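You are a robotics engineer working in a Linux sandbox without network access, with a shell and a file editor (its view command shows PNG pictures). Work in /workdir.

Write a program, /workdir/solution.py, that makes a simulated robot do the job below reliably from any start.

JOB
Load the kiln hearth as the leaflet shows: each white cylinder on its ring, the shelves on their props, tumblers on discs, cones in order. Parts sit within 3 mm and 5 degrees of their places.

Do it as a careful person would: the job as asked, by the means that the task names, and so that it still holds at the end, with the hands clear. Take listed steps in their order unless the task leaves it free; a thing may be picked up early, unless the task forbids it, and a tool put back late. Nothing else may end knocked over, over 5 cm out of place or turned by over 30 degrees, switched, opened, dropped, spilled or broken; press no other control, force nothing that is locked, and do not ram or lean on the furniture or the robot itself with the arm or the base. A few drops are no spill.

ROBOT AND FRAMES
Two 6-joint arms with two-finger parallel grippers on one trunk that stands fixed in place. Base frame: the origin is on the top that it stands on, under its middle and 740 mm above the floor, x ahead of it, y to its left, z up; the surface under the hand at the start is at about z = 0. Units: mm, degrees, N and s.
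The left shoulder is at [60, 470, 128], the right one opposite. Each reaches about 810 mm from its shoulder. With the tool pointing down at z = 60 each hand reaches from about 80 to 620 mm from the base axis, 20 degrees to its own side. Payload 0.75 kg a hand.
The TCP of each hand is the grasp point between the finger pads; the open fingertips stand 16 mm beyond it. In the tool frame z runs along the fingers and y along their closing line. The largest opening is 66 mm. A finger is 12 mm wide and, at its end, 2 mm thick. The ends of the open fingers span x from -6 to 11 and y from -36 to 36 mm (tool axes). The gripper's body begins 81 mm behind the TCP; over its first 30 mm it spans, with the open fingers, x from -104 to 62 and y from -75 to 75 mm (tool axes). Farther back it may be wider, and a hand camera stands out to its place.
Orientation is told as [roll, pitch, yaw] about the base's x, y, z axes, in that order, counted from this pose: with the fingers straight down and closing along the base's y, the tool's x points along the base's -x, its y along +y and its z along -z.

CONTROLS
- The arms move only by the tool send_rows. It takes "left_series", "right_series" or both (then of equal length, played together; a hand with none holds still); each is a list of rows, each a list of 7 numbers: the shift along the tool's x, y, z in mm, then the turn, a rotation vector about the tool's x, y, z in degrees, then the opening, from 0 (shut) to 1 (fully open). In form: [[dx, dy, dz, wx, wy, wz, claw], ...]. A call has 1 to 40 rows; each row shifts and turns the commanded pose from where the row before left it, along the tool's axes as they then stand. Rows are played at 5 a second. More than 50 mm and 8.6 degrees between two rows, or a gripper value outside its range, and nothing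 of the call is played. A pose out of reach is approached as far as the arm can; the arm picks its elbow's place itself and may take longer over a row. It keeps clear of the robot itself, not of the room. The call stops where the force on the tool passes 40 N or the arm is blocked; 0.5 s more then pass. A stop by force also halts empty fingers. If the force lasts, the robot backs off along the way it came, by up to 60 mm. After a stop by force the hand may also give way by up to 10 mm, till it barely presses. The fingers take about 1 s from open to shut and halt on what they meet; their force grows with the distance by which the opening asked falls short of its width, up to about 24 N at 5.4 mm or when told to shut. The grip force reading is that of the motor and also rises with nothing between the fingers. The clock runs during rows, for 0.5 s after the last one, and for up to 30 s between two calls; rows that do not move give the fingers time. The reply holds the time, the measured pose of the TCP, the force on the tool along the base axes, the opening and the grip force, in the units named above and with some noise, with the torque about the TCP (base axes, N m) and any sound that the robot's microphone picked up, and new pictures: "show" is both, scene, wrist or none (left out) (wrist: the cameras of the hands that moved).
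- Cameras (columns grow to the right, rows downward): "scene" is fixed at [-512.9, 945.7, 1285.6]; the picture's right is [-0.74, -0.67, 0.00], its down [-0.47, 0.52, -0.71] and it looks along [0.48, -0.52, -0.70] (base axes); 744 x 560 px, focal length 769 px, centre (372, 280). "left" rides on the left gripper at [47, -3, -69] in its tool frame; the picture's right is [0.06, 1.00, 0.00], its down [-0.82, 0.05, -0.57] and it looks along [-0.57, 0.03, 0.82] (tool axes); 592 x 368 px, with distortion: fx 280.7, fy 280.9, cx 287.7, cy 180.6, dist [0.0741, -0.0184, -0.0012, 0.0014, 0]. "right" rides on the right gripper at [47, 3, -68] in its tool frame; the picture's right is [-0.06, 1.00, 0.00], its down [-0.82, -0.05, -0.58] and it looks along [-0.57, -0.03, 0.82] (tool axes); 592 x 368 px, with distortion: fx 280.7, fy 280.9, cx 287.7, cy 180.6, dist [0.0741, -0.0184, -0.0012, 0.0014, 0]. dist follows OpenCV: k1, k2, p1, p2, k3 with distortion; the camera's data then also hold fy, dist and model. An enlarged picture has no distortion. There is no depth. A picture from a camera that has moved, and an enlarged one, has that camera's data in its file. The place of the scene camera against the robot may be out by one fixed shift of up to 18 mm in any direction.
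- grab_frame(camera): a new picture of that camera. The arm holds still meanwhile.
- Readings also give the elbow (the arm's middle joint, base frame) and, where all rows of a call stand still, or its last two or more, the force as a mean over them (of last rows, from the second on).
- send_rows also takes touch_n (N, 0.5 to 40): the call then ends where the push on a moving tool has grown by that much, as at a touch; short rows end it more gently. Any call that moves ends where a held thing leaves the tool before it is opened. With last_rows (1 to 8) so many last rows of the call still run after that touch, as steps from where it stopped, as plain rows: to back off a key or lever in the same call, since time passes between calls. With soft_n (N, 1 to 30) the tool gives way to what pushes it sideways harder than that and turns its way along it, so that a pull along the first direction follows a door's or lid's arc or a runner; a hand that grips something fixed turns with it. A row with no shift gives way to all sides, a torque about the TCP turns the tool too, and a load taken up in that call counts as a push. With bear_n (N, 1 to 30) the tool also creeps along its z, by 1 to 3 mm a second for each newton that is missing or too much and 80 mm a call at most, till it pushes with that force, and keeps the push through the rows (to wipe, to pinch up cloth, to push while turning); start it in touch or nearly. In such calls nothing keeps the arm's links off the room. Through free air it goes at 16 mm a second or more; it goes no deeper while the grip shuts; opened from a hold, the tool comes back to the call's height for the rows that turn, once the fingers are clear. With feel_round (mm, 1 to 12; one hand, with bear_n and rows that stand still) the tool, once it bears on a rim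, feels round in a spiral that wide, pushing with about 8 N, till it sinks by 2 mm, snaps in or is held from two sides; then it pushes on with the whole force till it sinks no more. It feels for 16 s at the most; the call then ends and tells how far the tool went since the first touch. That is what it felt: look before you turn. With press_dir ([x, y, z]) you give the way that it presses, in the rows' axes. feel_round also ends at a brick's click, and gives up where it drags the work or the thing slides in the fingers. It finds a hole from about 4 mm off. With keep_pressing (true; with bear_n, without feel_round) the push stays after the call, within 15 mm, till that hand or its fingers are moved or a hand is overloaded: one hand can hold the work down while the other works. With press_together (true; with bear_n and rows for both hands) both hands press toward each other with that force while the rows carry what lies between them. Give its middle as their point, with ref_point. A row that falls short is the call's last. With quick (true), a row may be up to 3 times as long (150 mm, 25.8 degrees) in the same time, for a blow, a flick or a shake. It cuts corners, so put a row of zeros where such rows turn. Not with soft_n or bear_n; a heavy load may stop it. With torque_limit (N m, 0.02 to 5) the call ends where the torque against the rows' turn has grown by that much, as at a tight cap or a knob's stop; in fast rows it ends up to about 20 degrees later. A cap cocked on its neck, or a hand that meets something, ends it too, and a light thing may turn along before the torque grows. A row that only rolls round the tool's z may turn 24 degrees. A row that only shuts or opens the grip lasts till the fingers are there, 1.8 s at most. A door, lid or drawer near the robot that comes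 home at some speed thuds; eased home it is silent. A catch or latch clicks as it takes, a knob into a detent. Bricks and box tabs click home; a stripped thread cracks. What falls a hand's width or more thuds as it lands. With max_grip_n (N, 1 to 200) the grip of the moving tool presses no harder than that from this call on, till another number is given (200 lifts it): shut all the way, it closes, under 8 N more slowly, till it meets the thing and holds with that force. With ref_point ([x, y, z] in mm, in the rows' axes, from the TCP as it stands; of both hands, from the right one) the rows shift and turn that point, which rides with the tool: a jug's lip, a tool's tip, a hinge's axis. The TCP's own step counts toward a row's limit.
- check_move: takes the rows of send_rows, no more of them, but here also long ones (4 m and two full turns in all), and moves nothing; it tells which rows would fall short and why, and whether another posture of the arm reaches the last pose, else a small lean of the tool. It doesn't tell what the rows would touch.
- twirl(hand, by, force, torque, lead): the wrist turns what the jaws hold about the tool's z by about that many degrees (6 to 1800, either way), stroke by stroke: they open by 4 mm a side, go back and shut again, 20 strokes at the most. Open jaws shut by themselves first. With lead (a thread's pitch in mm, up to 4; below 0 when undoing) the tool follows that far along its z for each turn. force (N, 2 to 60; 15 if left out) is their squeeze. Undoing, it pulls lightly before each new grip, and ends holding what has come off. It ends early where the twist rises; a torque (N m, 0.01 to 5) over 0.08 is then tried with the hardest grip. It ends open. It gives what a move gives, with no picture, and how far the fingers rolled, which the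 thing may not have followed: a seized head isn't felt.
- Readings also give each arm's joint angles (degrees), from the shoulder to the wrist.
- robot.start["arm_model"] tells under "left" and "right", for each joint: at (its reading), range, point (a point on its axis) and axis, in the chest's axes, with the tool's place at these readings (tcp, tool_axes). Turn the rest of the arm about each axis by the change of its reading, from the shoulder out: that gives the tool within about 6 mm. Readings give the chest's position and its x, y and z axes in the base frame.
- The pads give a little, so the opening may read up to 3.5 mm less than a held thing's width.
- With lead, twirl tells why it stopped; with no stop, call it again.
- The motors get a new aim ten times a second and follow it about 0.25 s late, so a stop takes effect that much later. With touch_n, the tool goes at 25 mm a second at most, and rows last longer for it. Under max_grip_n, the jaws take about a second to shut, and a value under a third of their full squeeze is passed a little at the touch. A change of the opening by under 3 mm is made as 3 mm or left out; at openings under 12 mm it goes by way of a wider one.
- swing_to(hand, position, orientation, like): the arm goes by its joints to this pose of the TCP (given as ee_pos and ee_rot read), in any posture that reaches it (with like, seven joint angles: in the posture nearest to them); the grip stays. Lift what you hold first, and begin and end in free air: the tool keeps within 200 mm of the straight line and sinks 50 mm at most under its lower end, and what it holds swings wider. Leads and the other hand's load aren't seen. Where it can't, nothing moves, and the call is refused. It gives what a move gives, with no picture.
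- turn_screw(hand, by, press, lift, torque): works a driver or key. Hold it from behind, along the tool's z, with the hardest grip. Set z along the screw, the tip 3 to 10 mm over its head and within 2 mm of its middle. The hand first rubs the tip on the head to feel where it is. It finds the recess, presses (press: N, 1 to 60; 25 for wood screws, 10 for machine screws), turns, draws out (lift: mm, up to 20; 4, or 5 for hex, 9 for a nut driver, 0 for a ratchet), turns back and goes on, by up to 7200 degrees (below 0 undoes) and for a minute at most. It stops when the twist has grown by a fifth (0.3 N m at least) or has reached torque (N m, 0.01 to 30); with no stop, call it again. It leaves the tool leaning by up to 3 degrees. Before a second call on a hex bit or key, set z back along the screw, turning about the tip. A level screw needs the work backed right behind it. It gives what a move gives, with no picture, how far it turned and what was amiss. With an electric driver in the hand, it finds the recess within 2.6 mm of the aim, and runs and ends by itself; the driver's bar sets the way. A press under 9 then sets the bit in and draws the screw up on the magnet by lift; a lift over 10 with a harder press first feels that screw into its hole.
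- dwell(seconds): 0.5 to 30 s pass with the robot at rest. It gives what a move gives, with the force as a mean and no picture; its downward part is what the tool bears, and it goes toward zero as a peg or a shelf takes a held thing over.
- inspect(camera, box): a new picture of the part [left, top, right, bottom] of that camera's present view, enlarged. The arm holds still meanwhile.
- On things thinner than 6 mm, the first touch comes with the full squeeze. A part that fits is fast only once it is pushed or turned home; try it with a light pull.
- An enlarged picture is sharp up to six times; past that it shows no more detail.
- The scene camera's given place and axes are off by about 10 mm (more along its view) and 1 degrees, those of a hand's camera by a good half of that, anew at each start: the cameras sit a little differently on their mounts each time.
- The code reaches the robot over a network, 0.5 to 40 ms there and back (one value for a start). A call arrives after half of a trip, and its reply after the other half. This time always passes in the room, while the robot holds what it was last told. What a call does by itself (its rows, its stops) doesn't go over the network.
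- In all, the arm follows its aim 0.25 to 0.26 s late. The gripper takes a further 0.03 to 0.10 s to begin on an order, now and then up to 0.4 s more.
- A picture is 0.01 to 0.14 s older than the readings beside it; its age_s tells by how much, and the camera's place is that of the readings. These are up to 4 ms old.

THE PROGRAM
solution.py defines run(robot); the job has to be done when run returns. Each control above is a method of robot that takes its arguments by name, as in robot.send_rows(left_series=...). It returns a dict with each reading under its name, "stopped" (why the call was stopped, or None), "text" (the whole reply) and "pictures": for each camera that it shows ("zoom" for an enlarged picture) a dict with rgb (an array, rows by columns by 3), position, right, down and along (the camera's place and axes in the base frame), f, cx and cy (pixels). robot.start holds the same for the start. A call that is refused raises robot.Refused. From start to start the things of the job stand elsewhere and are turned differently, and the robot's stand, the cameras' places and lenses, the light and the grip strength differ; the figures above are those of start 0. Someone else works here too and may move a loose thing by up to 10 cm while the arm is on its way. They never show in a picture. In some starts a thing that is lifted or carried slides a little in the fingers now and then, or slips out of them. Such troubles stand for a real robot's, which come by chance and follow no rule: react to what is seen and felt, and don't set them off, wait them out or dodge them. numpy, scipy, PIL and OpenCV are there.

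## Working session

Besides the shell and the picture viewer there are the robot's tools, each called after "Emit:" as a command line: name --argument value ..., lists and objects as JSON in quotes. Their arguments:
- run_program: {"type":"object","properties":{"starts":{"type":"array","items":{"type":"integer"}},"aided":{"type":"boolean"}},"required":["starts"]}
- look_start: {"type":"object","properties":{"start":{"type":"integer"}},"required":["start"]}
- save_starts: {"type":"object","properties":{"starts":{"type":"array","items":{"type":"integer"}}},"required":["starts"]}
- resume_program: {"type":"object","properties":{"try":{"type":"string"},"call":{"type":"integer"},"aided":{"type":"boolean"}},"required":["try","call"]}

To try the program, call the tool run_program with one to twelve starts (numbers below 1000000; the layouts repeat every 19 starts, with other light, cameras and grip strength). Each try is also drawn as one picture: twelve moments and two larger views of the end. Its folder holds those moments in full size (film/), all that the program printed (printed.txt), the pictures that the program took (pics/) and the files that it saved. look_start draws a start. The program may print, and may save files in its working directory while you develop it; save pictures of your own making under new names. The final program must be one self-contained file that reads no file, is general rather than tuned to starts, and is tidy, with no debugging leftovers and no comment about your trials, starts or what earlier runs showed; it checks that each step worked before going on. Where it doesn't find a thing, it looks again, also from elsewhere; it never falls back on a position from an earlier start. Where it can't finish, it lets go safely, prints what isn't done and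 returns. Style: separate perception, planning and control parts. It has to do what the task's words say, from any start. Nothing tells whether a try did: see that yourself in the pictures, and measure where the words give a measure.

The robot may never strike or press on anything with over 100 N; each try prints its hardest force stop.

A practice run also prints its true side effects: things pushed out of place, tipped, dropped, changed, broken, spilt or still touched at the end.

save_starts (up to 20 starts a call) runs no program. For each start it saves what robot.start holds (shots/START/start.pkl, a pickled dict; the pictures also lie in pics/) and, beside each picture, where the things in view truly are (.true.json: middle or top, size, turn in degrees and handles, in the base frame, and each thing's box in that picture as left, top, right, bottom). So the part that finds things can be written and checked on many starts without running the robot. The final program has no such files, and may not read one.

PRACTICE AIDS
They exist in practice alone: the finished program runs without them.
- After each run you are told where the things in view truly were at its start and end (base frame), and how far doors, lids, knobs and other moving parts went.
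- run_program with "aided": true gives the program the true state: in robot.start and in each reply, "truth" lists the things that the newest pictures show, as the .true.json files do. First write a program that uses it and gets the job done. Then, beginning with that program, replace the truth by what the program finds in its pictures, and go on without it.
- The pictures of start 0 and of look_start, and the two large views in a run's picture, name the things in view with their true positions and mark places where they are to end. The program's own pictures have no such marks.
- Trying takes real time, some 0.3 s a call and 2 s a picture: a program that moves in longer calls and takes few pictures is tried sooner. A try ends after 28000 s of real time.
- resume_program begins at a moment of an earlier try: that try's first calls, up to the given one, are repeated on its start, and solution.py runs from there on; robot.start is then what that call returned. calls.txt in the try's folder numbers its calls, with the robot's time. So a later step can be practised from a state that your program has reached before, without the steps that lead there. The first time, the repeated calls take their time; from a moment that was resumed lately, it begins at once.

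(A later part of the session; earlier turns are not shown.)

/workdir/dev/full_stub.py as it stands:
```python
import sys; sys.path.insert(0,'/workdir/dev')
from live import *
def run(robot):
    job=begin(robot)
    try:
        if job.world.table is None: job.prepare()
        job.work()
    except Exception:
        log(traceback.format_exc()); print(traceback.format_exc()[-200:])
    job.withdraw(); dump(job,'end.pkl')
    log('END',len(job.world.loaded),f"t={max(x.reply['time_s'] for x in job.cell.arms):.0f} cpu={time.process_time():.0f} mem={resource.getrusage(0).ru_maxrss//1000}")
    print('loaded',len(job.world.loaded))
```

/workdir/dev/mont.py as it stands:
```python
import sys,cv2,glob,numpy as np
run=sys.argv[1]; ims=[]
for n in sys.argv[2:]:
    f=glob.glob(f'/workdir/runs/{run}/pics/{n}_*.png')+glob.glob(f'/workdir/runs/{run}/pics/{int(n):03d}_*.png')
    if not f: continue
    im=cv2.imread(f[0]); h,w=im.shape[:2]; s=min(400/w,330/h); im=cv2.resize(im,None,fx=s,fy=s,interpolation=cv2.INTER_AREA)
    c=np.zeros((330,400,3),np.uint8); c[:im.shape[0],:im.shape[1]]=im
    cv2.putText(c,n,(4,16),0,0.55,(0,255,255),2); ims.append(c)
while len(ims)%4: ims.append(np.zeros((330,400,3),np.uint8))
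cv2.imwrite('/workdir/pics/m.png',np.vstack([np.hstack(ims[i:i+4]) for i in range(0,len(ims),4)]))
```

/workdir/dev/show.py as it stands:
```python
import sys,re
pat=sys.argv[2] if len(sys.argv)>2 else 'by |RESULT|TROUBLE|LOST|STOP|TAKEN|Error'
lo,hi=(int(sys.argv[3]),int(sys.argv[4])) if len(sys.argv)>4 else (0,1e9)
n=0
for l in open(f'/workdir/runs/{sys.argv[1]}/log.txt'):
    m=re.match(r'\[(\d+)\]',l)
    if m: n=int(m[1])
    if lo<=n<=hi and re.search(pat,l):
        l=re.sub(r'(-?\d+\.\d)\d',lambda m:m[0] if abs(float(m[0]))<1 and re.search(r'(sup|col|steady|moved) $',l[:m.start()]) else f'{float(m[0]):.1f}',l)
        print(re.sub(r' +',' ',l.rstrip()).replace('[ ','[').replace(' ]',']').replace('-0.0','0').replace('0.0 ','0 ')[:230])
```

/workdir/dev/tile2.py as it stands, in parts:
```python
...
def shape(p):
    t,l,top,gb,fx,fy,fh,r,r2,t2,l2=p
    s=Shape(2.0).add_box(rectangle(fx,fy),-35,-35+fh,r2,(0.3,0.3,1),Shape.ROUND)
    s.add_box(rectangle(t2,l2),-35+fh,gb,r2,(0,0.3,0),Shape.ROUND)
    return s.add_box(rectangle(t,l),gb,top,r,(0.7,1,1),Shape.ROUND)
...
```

View /workdir/pics/m.png

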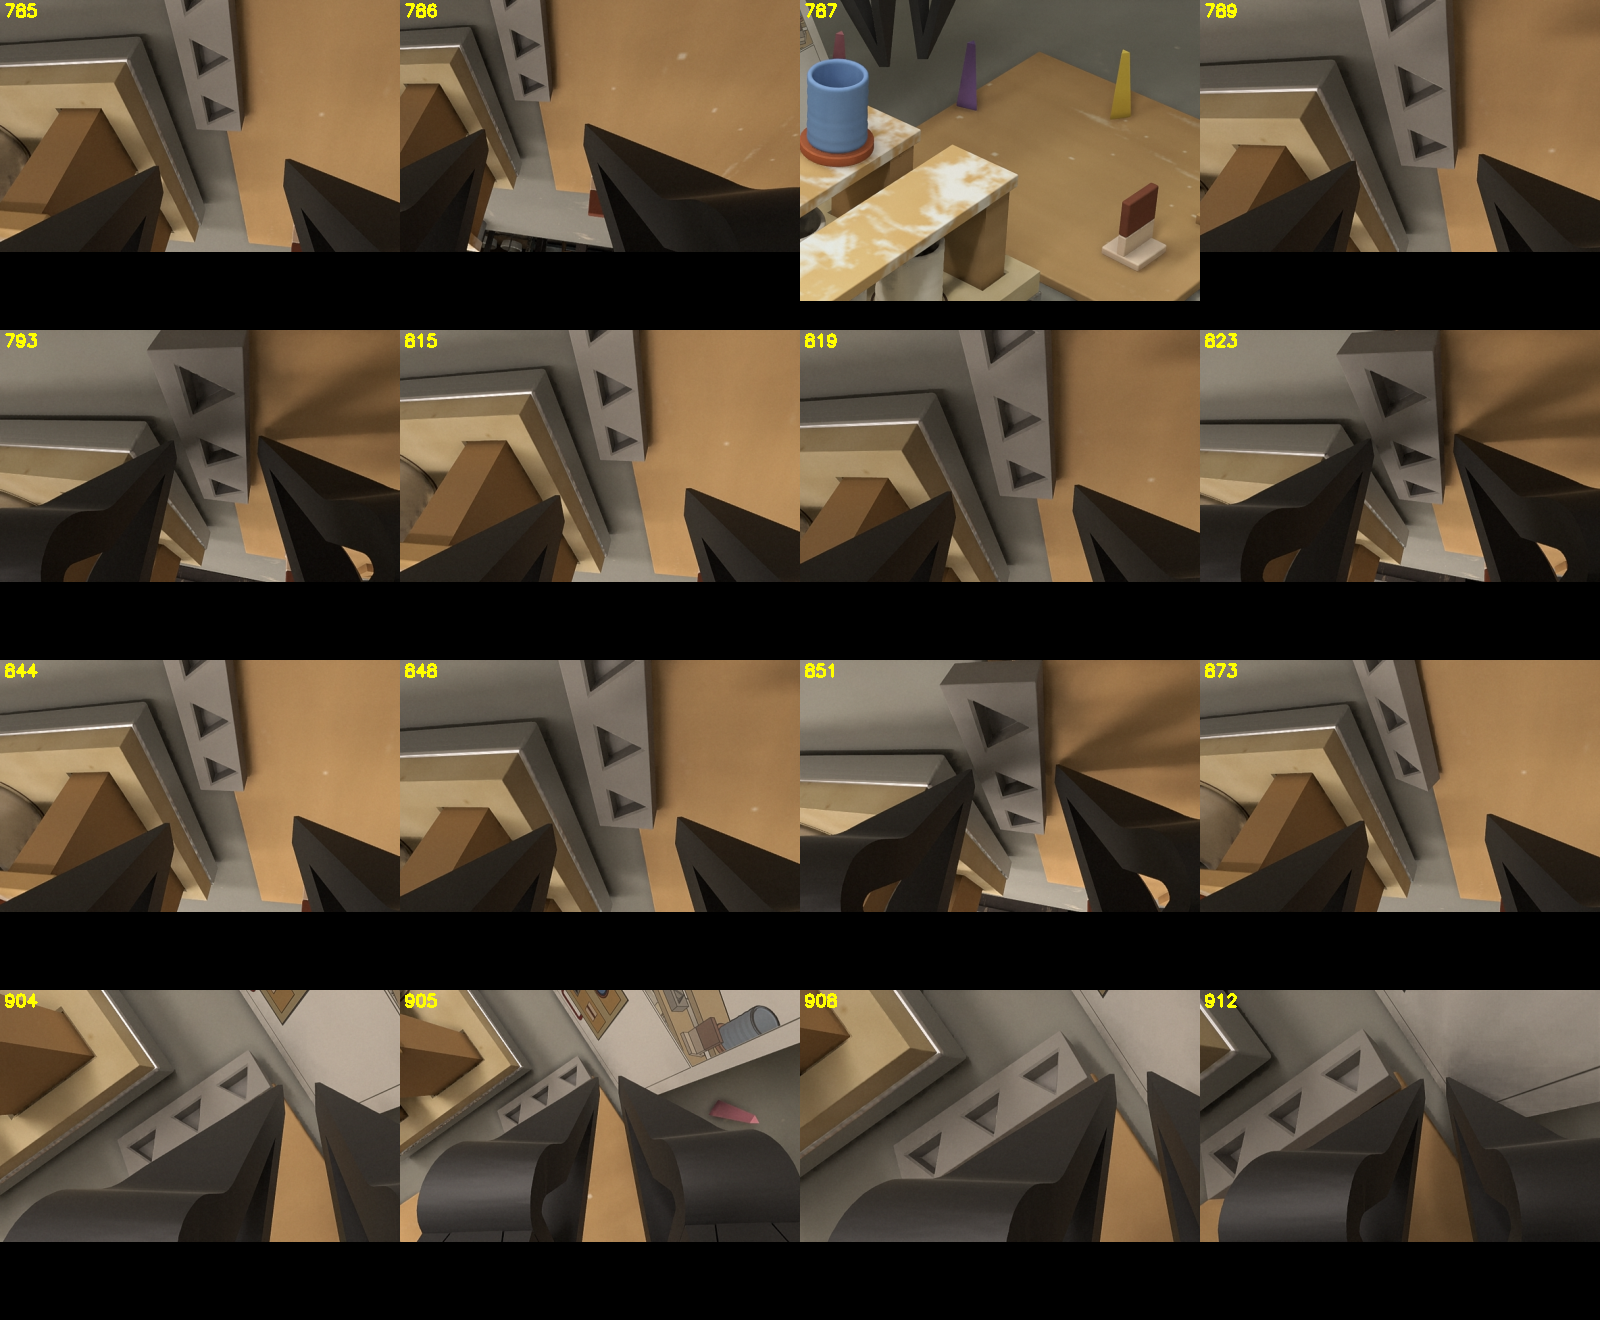

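```bash
cd /workdir; python - <<'EOF'
import re
L=[l.split() for l in open('/workdir/runs/066_start421/calls.txt')]
print(' '.join(f"{l[0]}:{l[1]}{l[3][0]}" for l in L if int(l[0])>895 and l[3]=='send_rows'))
EOF
ls runs/066_start421/pics/*.png | sed 's/.*\///;s/_.*//' | sort -n | awk '$1>950' | tr '\n' ' '; cp dev/full_stub.py solution.py
```

```text
897:1123.1s 898:1131.0s 903:1132.5s 908:1135.2s 913:1144.7s 917:1146.8s 919:1148.0s 920:1150.7s 922:1152.0s 923:1153.2s 924:1154.3s 925:1155.4s 926:1156.8s 927:1158.6s 928:1160.3s 929:1162.0s 930:1163.8s 931:1165.7s 932:1167.0s 933:1169.6s 934:1173.1s 939:1175.8s 944:1182.2s 949:1190.2s 954:1194.3s 955:1197.3s 960:1200.8s 961:1210.0s 966:1211.5s 971:1215.0s 976:1226.2s 980:1228.9s 981:1235.2s 982:1238.7s 987:1243.0s 988:1246.0s 993:1249.5s 994:1258.8s 999:1262.3s 1004:1267.3s 1009:1277.8s 1014:1279.3s 1019:1283.1s 1024:1294.4s 1028:1297.2s 1029:1303.5s 1030:1307.1s 1035:1311.2s 1036:1314.2s 1041:1317.7s 1042:1326.5s 1047:1328.0s 1052:1331.7s 1057:1342.9s 1061:1345.7s 1062:1351.9s 1063:1355.6s 1068:1359.8s 1069:1362.8s 1074:1366.4s 1075:1374.9s 1080:1377.2s 1085:1380.1s 1090:1391.6s 1094:1394.3s 1095:1400.5s 1096:1404.1s 1101:1408.2s 1102:1411.2s 1107:1414.6s 1108:1423.5s 1113:1425.4s 1118:1429.0s 1123:1441.0s 1127:1443.8s 1128:1450.0s 1129:1453.5s 1134:1457.6s 1135:1460.6s 1140:1464.1s 1141:1473.3s 1146:1475.8s 1151:1480.1s 1156:1492.0s 1160:1494.7s 1161:1501.1s 1162:1504.7s 1167:1508.7s 1168:1511.8s 1173:1515.3s 1174:1524.1s 1179:1527.7s 1184:1532.7s 1189:1542.9s 1194:1544.4s 1199:1547.8s 1204:1559.2s 1208:1561.9s 1209:1568.1s 1210:1571.7s 1215:1575.7s 1216:1578.7s 1221:1582.1s 1222:1590.5s 1227:1592.0s 1232:1595.4s 1237:1606.9s 1241:1609.6s 1242:1615.8s 1243:1619.4s 1248:1623.5s 1249:1626.4s 1254:1629.9s 1255:1638.4s 1260:1641.7s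 1265:1646.7s 1270:1657.1s 1275:1659.4s 1280:1663.8s 1285:1674.9s 1289:1677.6s 1290:1683.8s 1291:1687.4s 1296:1691.4s 1297:1694.4s 1302:1697.8s 1303:1706.3s 1308:1707.9s 1313:1711.4s 1318:1722.8s 1322:1725.5s 1323:1731.7s 1324:1735.3s 1329:1739.3s 1330:1742.4s 1335:1745.9s 1336:1754.9s 1341:1758.0s 1346:1760.9s 1351:1771.3s 1356:1774.6s 1361:1779.5s 1366:1791.2s 1370:1794.0s 1371:1800.2s 1372:1803.9s 1377:1807.9s 1378:1810.8s 1383:1814.3s
952 953 954 955 957 958 959 960 962 963 964 965 967 968 969 971 974 989 990 991 992 994 995 996 997 999 1000 1001 1002 1004 1005 1006 1007 1010 1011 1012 1013 1016 1017 1018 1019 1021 1022 1023 1024 1026 1027 1028 1029 1031 1032 1033 1038 1039 1040 1041 1044 1045 1046 1047 1050 1051 1052 1053 1055 1056 1057 1058 1060 1061 1062 1063 1065 1066 1067 1068 1070 1071 1072 1073 1075 1076 1077 1078 1080 1081 1082 1087 1088 1089 1090 1093 1094 1095 1096 1099 1100 1101 1102 1104 1105 1106 1107 1109 1110 1111 1112 1114 1115 1116 1120 1121 1122 1123 1126 1127 1128 1129 1133 1134 1135 1136 1138 1139 1140 1141 1143 1144 1145 1146 1148 1149 1150 1154 1155 1156 1157 1160 1161 1162 1163 1166 1167 1168 1169 1171 1172 1173 1174 1176 1177 1178 1179 1181 1182 1183 1188 1189 1190 1191 1194 1195 1196 1197 1200 1201 1202 1203 1205 1206 1207 1208 1210 1211 1212 1213 1215 1216 1217 1221 1222 1223 1224 1227 1228 1229 1230 1233 1234 1235 1236 1239 1240 1241 1242 1244 1245 1246 1247 1249 1250 1251 1252 1254 1255 1256 1257 1259 1260 1261 1262 1264 1265 1266 1270 1271 1272 1273 1276 1277 1278 1279 1282 1283 1284 1285 1287 1288 1289 1290 1292 1293 1294 1295 1297 1298 1299 1304 1305 1306 1307 1310 1311 1312 1313 1316 1317 1318 1319 1321 1322 1323 1324 1326 1327 1328 1329 1331 1332 1333 1334 1336 1337 1338 1339 1341 1342 1343 1344 1346 1347 1348 1352 1353 1354 1355 1359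 1360 1361 1362 1365 1366 1367 1368 1370 1371 1372 1373 1375 1376 1377 1378 1380 1381 1382 1386 1387 1388 1389 1392 1393 1394 1395 1398 1399 1400 1401 1403 1404 1405 1406 1408 1409 1410 1411 1413 1414 1415 1416 1418 1419 1420 1421 1423 1424 1425 1426 1429 1430 1431 1435 1436 1437 1438 1441 1442 1443 1444 
```

Emit:
run_program --starts '[421]' --aided false

```text
start 421: the program crashed; ended at 0 s after 0 calls; force stops 0; side effects: none; picture: runs/067_start421/film.png
truly, at the start (base frame, mm): kiln hearth middle [351.0, -69.0, 23.0], turned -89.0 degrees; shelf prop middle [161.0, 20.0, 38.0], turned -53.0 degrees; shelf prop middle [290.0, 74.0, 40.0], turned -85.0 degrees; shelf prop middle [174.0, 215.0, 38.0], turned 98.0 degrees; shelf prop middle [151.0, 283.0, 38.0], turned -152.0 degrees; narrow porcelain cylinder middle [295.0, -410.0, 39.0], turned -151.0 degrees; medium porcelain cylinder middle [675.0, -423.0, 27.0], turned 66.0 degrees; wide porcelain cylinder middle [246.0, -523.0, 25.0], turned 122.0 degrees; kiln shelf middle [462.0, 225.0, 22.0], turned -90.0 degrees; firing disc middle [111.0, -288.0, 4.0], turned 86.0 degrees; dipped tumbler middle [440.0, -303.0, 35.0], turned 103.0 degrees; kiln shelf middle [372.0, 225.0, 22.0], turned -90.0 degrees; firing disc middle [578.0, -458.0, 4.0], turned 50.0 degrees; dipped tumbler middle [382.0, -362.0, 35.0], turned -90.0 degrees; cone plaque middle [452.0, -238.0, 16.0], turned 179.0 degrees; witness cone middle [393.0, -451.0, 39.0], turned -5.0 degrees
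truly, at the end (base frame, mm): kiln hearth middle [351.0, -69.0, 23.0], turned -89.0 degrees; shelf prop middle [161.0, 20.0, 38.0], turned -53.0 degrees; shelf prop middle [290.0, 74.0, 40.0], turned -85.0 degrees; shelf prop middle [174.0, 215.0, 38.0], turned 98.0 degrees; shelf prop middle [151.0, 283.0, 38.0], turned -152.0 degrees; narrow porcelain cylinder middle [295.0, -410.0, 39.0], turned -151.0 degrees; medium porcelain cylinder middle [675.0, -423.0, 27.0], turned 66.0 degrees; wide porcelain cylinder middle [246.0, -523.0, 25.0], turned 122.0 degrees; kiln shelf middle [462.0, 225.0, 22.0], turned -90.0 degrees; firing disc middle [111.0, -288.0, 4.0], turned 86.0 degrees; dipped tumbler middle [440.0, -303.0, 35.0], turned 103.0 degrees; kiln shelf middle [372.0, 225.0, 22.0], turned -90.0 degrees; firing disc middle [578.0, -458.0, 4.0], turned 50.0 degrees; dipped tumbler middle [382.0, -362.0, 35.0], turned -90.0 degrees; cone plaque middle [452.0, -238.0, 16.0], turned 179.0 degrees; witness cone middle [393.0, -451.0, 39.0], turned -5.0 degrees
Traceback (most recent call last):
  File "solution.py", line 2, in <module>
    from live import *
  File "/workdir/dev/live.py", line 2, in <module>
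    import lib,os,io,traceback,resource
  File "/workdir/dev/lib.py", line 4, in <module>
    from mont import mont
  File "/workdir/dev/mont.py", line 2, in <module>
    run=sys.argv[1]; ims=[]
        ~~~~~~~~^^^
IndexError: list index out of range
```

```bash
cd /workdir; mv dev/mont.py dev/pm.py; rm -f dev/__pycache__/mont*; cat dev/lib.py; grep -h -o "mont([^)]*)" dev/*.py | sort | uniq -c | sort -rn | head -8
```

```text
import glob,pickle,sys,time
for _f in sorted(glob.glob('/workdir/src/*.py')):
    exec(compile(open(_f).read(),_f,'exec'),globals())
from mont import mont
np.set_printoptions(precision=2,suppress=True,linewidth=180)
def undist(p):
    if 'dist' not in p: return p
    K=np.array([[p['f'],0,p['cx']-.5],[0,p['fy'],p['cy']-.5],[0,0,1]]);K2=K.copy();K2[1,1]=p['f']
    return {**p,'rgb':cv2.undistort(p['rgb'],K,np.array(p['dist']),None,K2)}
def draw(view,bodies,others=(),col=(0,0,255),im=None,k=1):
    if im is None: im=cv2.resize(view.rgb[:,:,::-1],None,fx=k,fy=k,interpolation=cv2.INTER_CUBIC)
    if not bodies: return im
    e=visible_edges(view,bodies,others)
    for u,w in zip(view.project(e.points)[0],e.weights):
        u=(u+.5)*k-.5
        cv2.circle(im,(int(u[0]*16),int(u[1]*16)),14,col if w>0.4 else (255,0,255),-1,cv2.LINE_AA,4)
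    return im
def pack(v):
    return dict(rgb=cv2.imencode('.png',v.rgb)[1],f=v.focal,cx=v.centre[0]+.5,cy=v.centre[1]+.5,pose=v.pose,blk=[([s.corners for s in b.shape.solids],b.pose) for b in v.blockers])
_SC={}
def _sol(c):
    k=c.tobytes()
    if k not in _SC: _SC[k]=Solid(c)
    return _SC[k]
def unpack(d):
    return View({**d,'rgb':cv2.imdecode(d['rgb'],1)},d['pose'],[Body(solids_shape(*map(_sol,cs)),p) for cs,p in d['blk']])
def ortho(views,x0,x1,y0,y1,z,k=2.0,grid=50):
    """top view: up = +x, left = +y; median of views"""
    xs=x1-(np.arange(int((x1-x0)*k))+.5)/k; ys=y1-(np.arange(int((y1-y0)*k))+.5)/k
    P=np.stack(np.broadcast_arrays(xs[:,None],ys[None],z),-1).astype(np.float32); A=0;W=1e-6
    for v in views:
        u,d=v.project(P); u=u.astype(np.float32)
        im=cv2.remap(v.rgb,u,None,cv2.INTER_LINEAR).astype(np.float32)
        cl=cv2.resize(v.clear,tuple(v.size),interpolation=cv2.INTER_NEAREST)
        ok=(cv2.remap(cl,u,None,cv2.INTER_LINEAR)>.99)&(d>30); w=(ok*np.abs(unit(P-v.eye)[...,2])**8)[...,None]; A=A+im*w; W=W+w
    import warnings; warnings.simplefilter('ignore')
    im=(A/W).astype(np.uint8)[:,:,::-1].copy()
    if grid:
        for x in range(int(np.ceil(x0/grid))*grid,int(x1),grid):
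            r=int((x1-x)*k); im[r:r+1,::4]=(255,0,0); cv2.putText(im,str(x),(0,r),0,.4,(255,0,0))
        for y in range(int(np.ceil(y0/grid))*grid,int(y1),grid):
            c=int((y1-y)*k); im[::4,c:c+1]=(255,0,0); cv2.putText(im,str(y),(c,10),0,.4,(255,0,0))
    return im
def log(*a): pass

def named():
    d={k:v for k,v in globals().items() if isinstance(v,Shape)}
    d.update({'shape '+k.name:k.shape for k in KINDS}); d.update({f'board{k}':v for k,v in BOARDS.items()}); return d
def load_snap(path):
    D=pickle.load(open(path,'rb')); N=named(); K={id(k.shape):k for k in KINDS}
    def body(n,p):
        sh=N[n] if isinstance(n,str) else solids_shape(*map(_sol,n))
        return part(K[id(sh)],p) if id(sh) in K else Body(sh,p)
    return [unpack(v) for v in D['views']],[body(*b) for b in D['bodies']],[body(*b) for b in D['others']]
      4 mont(ims,4,'/workdir/pics/m.png')
      1 mont(ims[:3],3,'/workdir/pics/m.png')
      1 mont(ims[:2],2,'/workdir/pics/m.png')
      1 mont(ims[:12],4,'/workdir/pics/m.png')
      1 mont(ims,6,'/workdir/pics/m.png',labels=lab)
      1 mont(ims,4,'/workdir/pics/m2.png')
      1 mont([draw(v,[Body(sh,register([v],[b],b.position,(4,4,2.5,2,2,1)
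      1 mont([draw(v,[Body(sh,pose)
```

```bash
cd /workdir; cat > dev/mont.py <<'EOF'
import cv2,numpy as np
def mont(ims,cols,path,labels=None,size=(400,330)):
    W,H=size; out=[]
    for i,im in enumerate(ims):
        h,w=im.shape[:2]; s=min(W/w,H/h); im=cv2.resize(im,None,fx=s,fy=s,interpolation=cv2.INTER_AREA)[:H,:W]
        c=np.zeros((H,W,3),np.uint8); c[:im.shape[0],:im.shape[1]]=im
        if labels: cv2.putText(c,str(labels[i]),(4,16),0,0.55,(0,255,255),2)
        out.append(c)
    while len(out)%cols: out.append(np.zeros((H,W,3),np.uint8))
    cv2.imwrite(path,np.vstack([np.hstack(out[i:i+cols]) for i in range(0,len(out),cols)]))
EOF
cd dev; python -c "import lib; print('ok')"; cd ..; python dev/pm.py 066_start421 924 926 952 967 968 971 974 989 991 994 996 1021 1023 1031 1033 1080
```

```text
ok
```

View /workdir/pics/m.png

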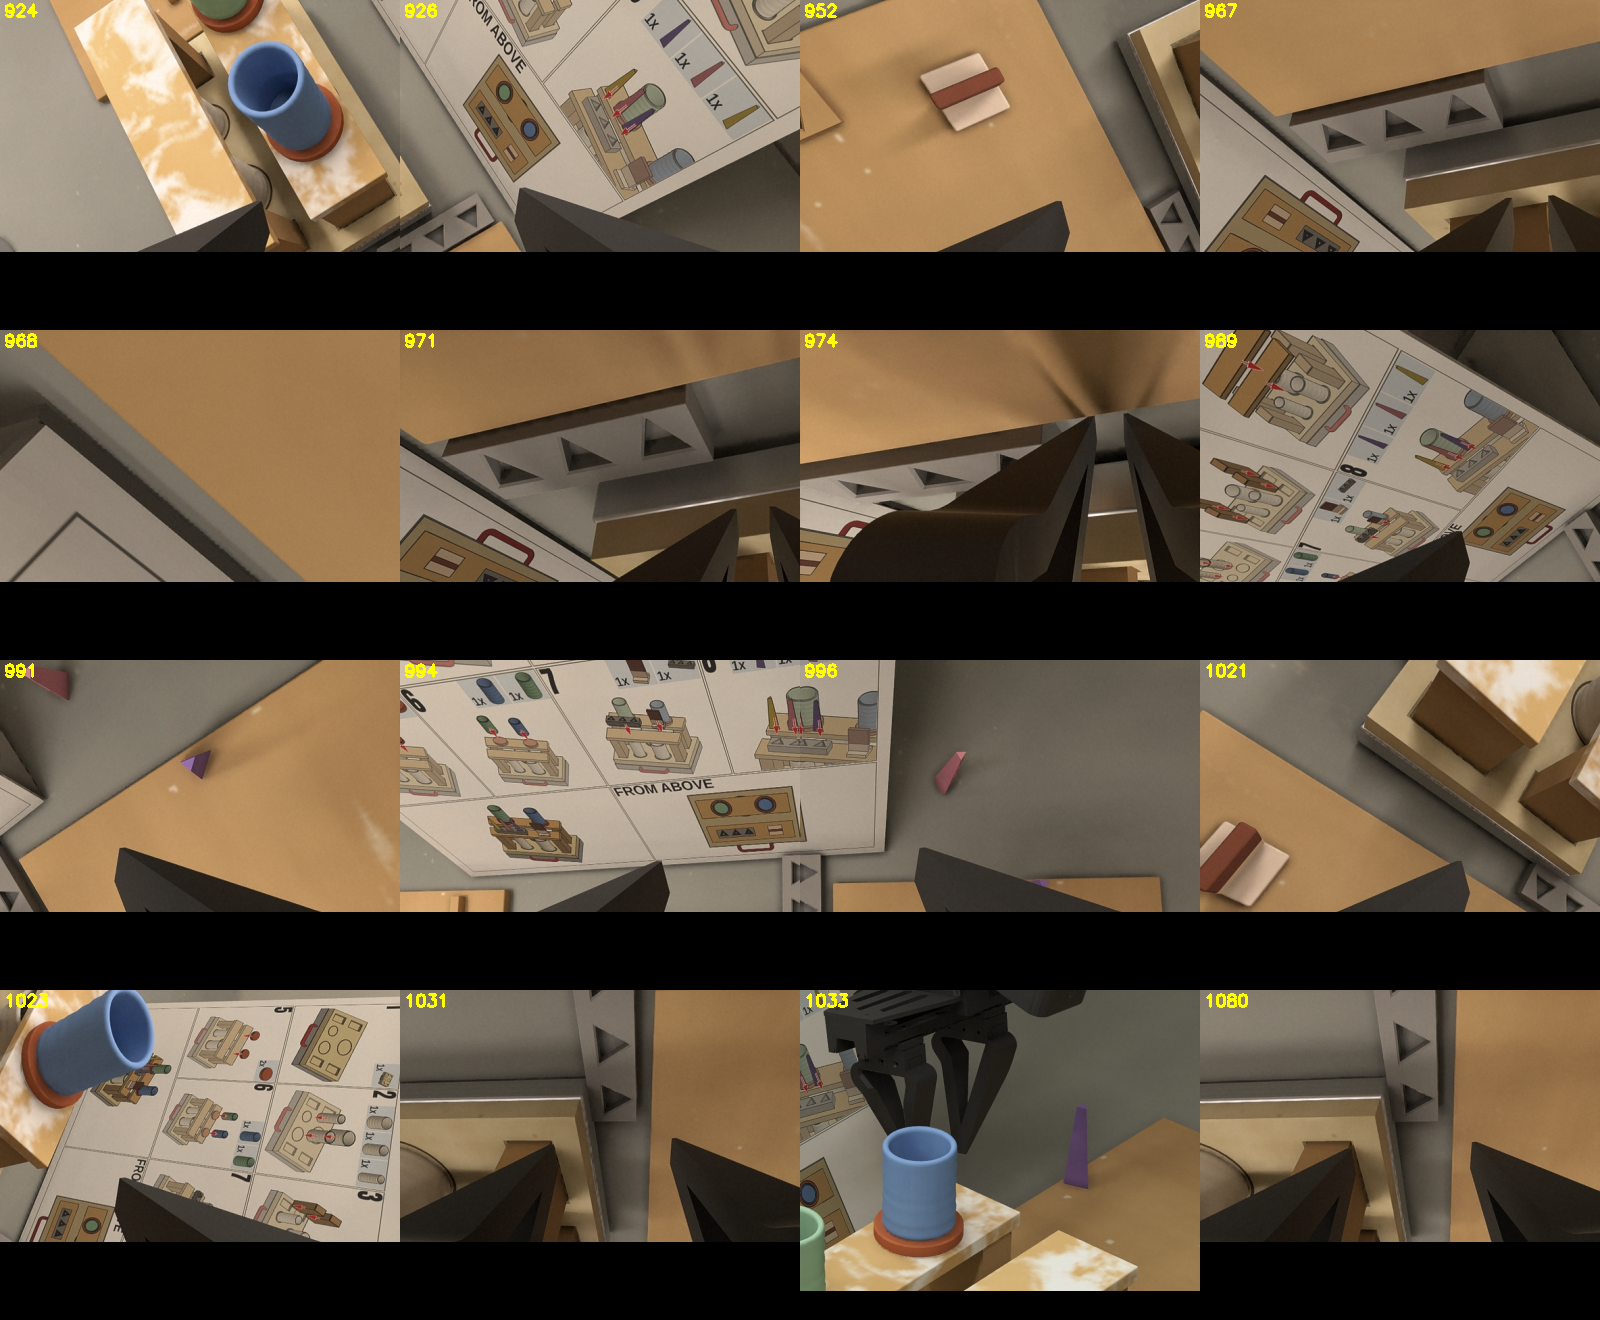

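Emit:
run_program --starts '[421]' --aided false

```text
start 421: the program ran to its end; ended at 1592 s after 1311 calls; force stops 0; side effects: none; picture: runs/068_start421/film.png
truly, at the start (base frame, mm): kiln hearth middle [351.0, -69.0, 23.0], turned -89.0 degrees; shelf prop middle [161.0, 20.0, 38.0], turned -53.0 degrees; shelf prop middle [290.0, 74.0, 40.0], turned -85.0 degrees; shelf prop middle [174.0, 215.0, 38.0], turned 98.0 degrees; shelf prop middle [151.0, 283.0, 38.0], turned -152.0 degrees; narrow porcelain cylinder middle [295.0, -410.0, 39.0], turned -151.0 degrees; medium porcelain cylinder middle [675.0, -423.0, 27.0], turned 66.0 degrees; wide porcelain cylinder middle [246.0, -523.0, 25.0], turned 122.0 degrees; kiln shelf middle [462.0, 225.0, 22.0], turned -90.0 degrees; firing disc middle [111.0, -288.0, 4.0], turned 86.0 degrees; dipped tumbler middle [440.0, -303.0, 35.0], turned 103.0 degrees; kiln shelf middle [372.0, 225.0, 22.0], turned -90.0 degrees; firing disc middle [578.0, -458.0, 4.0], turned 50.0 degrees; dipped tumbler middle [382.0, -362.0, 35.0], turned -90.0 degrees; cone plaque middle [452.0, -238.0, 16.0], turned 179.0 degrees; witness cone middle [393.0, -451.0, 39.0], turned -5.0 degrees
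truly, at the end (base frame, mm): kiln hearth middle [351.0, -69.0, 23.0], turned -89.0 degrees; shelf prop middle [325.0, -163.0, 79.0], turned -90.0 degrees; shelf prop middle [410.0, -163.0, 79.0], turned -90.0 degrees; shelf prop middle [408.0, 25.0, 79.0], turned -90.0 degrees; shelf prop middle [322.0, 25.0, 79.0], turned 90.0 degrees; narrow porcelain cylinder middle [323.0, -30.0, 76.0], turned 125.0 degrees; medium porcelain cylinder middle [324.0, -104.0, 73.0], turned 122.0 degrees; wide porcelain cylinder middle [410.0, -69.0, 70.0], turned -60.0 degrees; kiln shelf middle [410.0, -69.0, 121.0], turned -89.0 degrees; firing disc middle [408.0, -14.0, 130.0], turned -15.0 degrees; dipped tumbler middle [409.0, -13.0, 160.0], turned 77.0 degrees; kiln shelf middle [325.0, -70.0, 121.0], turned -90.0 degrees; firing disc middle [411.0, -124.0, 130.0], turned 88.0 degrees; dipped tumbler middle [410.0, -124.0, 160.0], turned -87.0 degrees; cone plaque middle [324.0, -31.0, 133.0], turned -89.0 degrees; witness cone middle [323.0, 0.0, 161.0], turned 150.0 degrees
loaded 18
```

```bash
cd /workdir; N=3000 python dev/sum.py 068; python dev/show.py 068_start421 '^(?!.*(check|held|near|drift|afar))' 725 960 | cut -c1-170 | head -120
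```

```text
068_start421 |133 ncyli R10=0.2/0.0 |170 wcyli R10 <184 right arm stopped: held thing left tool> |200 wcyli R10=0.1/0.0 |251 mcyli R20=0.8/0.0 |293 rrprop R17=0.5/0.1 |336 frprop R30=0.5/0.3 |379 rlprop L20=0.5/0.5 |420 flprop L10=1.1/0.2 |467 rshel L35=0.4/0.1 |511 fshel L25=1.2/0.1 |563 ldisc R20=1.6/0.0 |610 rdisc R10=1.1/0.0 |647 gtumb R30=2.4/0.0 |692 gtumb R30=1.2/0.0 |728 btumb R10=1.3/0.0 |780 plaq R24s14 c29 relay <792 fingers did not close squarely on plaque> |807 plaq R24s14 c34 relay <821 fingers did not close squarely on plaque> |836 plaq R24s14 c45 relay <849 fingers did not close squarely on plaque> |864 plaq R33s14 c61 relay <866 plaque is not where it should be> |894 plaq R30 c56 relay <914 plaque was pushed aside> <942 NOTE no transfer> |957 plaq R30 c65 relay <977 plaque was pushed aside> |1005 plaq R12s7 c40 relay . |1037 plaq R10=2.2/0.1 |1073 plaq R10=1.7/0.1 |1107 tile R0=1.5/0.3 |1158 ycone R20=0.5/0.5 |1205 pcone R20=0.4/0.4 |1252 pcone R10=0.5/0.2 <1311 END 18 t=1592 cpu=235 mem=274> 

[727] sight [0.6 -0.2 0.1 0.1 0.1 -0.1] sup 0.65 ev 129
[728] RESULT green tumbler 1.2 mm 0 deg
[728] CHECKPOINT t=823 cpu=131 mem=273
[728] blue tumbler: blue tumbler at [382.6 -359.1 35.] by right tilt 10 skew 0 cost 1.3 final True to [410.2 -120.5 160.]
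[730] sight [-0.1 0.1 -1.0 0.1 0 -0.1] sup 0.80 ev 72
[734] sight [0.1 -0.3 0.6 0.1 0 1.5] sup 0.78 ev 73
[736] settled after 2 [-0.5 1.1 0.2 0 0.3 -0.1]
[738] sight [-0.2 -0.1 0.1 0.1 -0.1 -3.7] sup 0.78 ev 77
[740] settled after 2 [0.4 -0.3 -0.4 0 -0.1 0]
[741] at grasp [-0.5 -0.2 0.4 -0.1 -0.1 -0.1]
[742] gap 40.2 of 42.0 [-0.3 -0.1 0.6 -0.1 -0.1 0]
[743] closed [0.2 0.2 -0.3 -0.3 0.2 0] sup 0.73 ev 74
[748] witness left
[757] settled after 1 [0 0 -0.5 0.1 -0.3 -0.1]
[758] lowered [0.1 0.1 2.3] [-0.5 -0.5 0.3 0 -0.1 0.2] [-2.9 -2. -1.5]
[761] at goal [-0.4 -0.5 0.3 -0.3 0 0.1]
[766] sight [-0.7 -0.6 0.1 0 0 0.1] sup 0.69 ev 134
[767] RESULT blue tumbler 1.3 mm 0 deg
[780] CHECKPOINT t=890 cpu=138 mem=273
[780] plaque: plaque at [452.2 -234.8 16.] by right tilt 24 skew 14 cost 29.2 final False to [430. -300. 16.]
[782] sight [0.1 0.1 0.5 0.1 -0.1 0.0] sup 0.90 ev 174
[786] sight [-0.2 -0.2 -0.1 0 -0.1 0.0] sup 0.90 ev 181
[787] settled after 1 [0.7 -0.3 -1.1 0.2 0.1 -0.2]
[789] sight [0.1 -0.1 -0.1 0 -0.1 0] sup 0.84 ev 210
[790] settled after 1 [0.5 0.6 0.8 0.2 -0.3 0.3]
[791] at grasp [0.3 0.7 0.7 0.2 -0.2 0.2]
[792] gap 31.2 of 29.7 [0.4 0.7 0.8 0.2 -0.2 0.2]
[792] TROUBLE the fingers did not close squarely on the plaque
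[807] CHECKPOINT t=934 cpu=143 mem=273
[807] plaque: plaque at [452.2 -234.9 16.] by right tilt 24 skew 14 cost 34.2 final False to [430. -300. 16.]
[809] sight [0 1.6 0.4 0.1 -0.1 -0.5] sup 0.89 ev 171
[813] sight [0.1 0 -0.1 0 -0.1 0.] sup 0.91 ev 184
[814] settled after 1 [0.3 -0.9 -1.2 0.1 0 0.0]
[816] sight [-0.1 0 0.2 -0. -0.1 0] sup 0.83 ev 208
[819] settled after 3 [0.1 0.5 -0.7 0.1 0 0.0]
[820] at grasp [0.2 0 0.2 0.1 -0.3 -0.1]
[821] gap 31.2 of 29.7 [0.2 0.1 0.2 0.1 -0.3 -0.1]
[821] TROUBLE the fingers did not close squarely on the plaque
[836] CHECKPOINT t=979 cpu=147 mem=273
[836] plaque: plaque at [452.2 -233.4 16.] by right tilt 24 skew 14 cost 44.9 final False to [430. -300. 16.]
[838] sight [0.1 1.6 0.5 0.1 -0.1 -0.6] sup 0.88 ev 171
[842] sight [-0.1 -0.2 0 0 -0.1 0] sup 0.90 ev 179
[843] settled after 1 [0 0 -0.6 0.2 0.2 0.2]
[845] sight [-0.1 0.1 -0. 0 -0.1 0.] sup 0.84 ev 209
[847] settled after 2 [-0.2 0.1 0.3 0 0.1 -0.1]
[848] at grasp [0.4 0.7 0.9 0.2 0 -0.2]
[849] gap 31.6 of 29.7 [0 0.6 0.7 0.2 0 -0.2]
[849] TROUBLE the fingers did not close squarely on the plaque
[864] CHECKPOINT t=1023 cpu=151 mem=273
[864] plaque: plaque at [452.1 -231.8 16.] by right tilt 33 skew 14 cost 61.0 final False to [370. -300. 16.]
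[866] sight [-1.6 0.1 2.9 9.3 -1.7 1.3] sup 0.35 ev 79
[866] TROUBLE the plaque is not where it should be
[867] LOST the plaque is not where it should be
[882] found plaque [453.4 -224.8 13.6] tilt 26 sup 0.85 col 0.86
[894] CHECKPOINT t=1082 cpu=180 mem=273
[894] plaque: plaque at [453.4 -224.8 12.9] by right tilt 30 skew 0 cost 55.9 final False to [404.4 -204.5 12.9]
[896] sight [0.2 -0.2 0.1 -1.2 0.3 0.1] sup 0.82 ev 114
[900] sight [0.2 0.2 0.1 -0.2 -0.4 -0.1] sup 0.82 ev 70
[901] settled after 1 [-0.2 0.4 -0.7 0.1 0.2 0.]
[903] sight [-0.2 -0.5 0.6 -0.3 -0.1 0.] sup 0.84 ev 93
[906] settled after 3 [0.8 -0.2 1.1 0.1 -0.1 0.1]
[907] at grasp [-1.1 -0.5 -1.4 -0.2 0.2 0.1]
[908] pushing [0 0 0.1] [1.9 1.2 -1.3]
[909] pushing [1.5 0.9 0.8] [7.8 2.8 -0.2]
[910] pushing [0.5 -0.4 0.8] [4.1 1.3 0.1]
[911] pushing [0.5 -0.5 1.4] [2.6 0.7 -0.9]
[912] pushing [0.9 -0.4 1.5] [3.6 0.4 -0.2]
[913] pushing [0.3 -0.9 0.9] [1.6 1.2 0.]
[914] TROUBLE the plaque was pushed aside
[915] LOST the plaque was pushed aside
[930] found plaque [448.2 -213.8 6.7] tilt 1 sup 0.85 col 0.97
[942] CHECKPOINT t=1144 cpu=190 mem=273
[942] NOTE no transfer
[957] found plaque [446.9 -214.8 8.6] tilt 1 sup 0.88 col 0.96
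[957] plaque: plaque at [446.9 -214.8 7.] by right tilt 30 skew 0 cost 65.2 final False to [486.6 -198.4 7.]
[959] sight [1.1 0.1 0.6 0.1 0 0.] sup 0.84 ev 201
```

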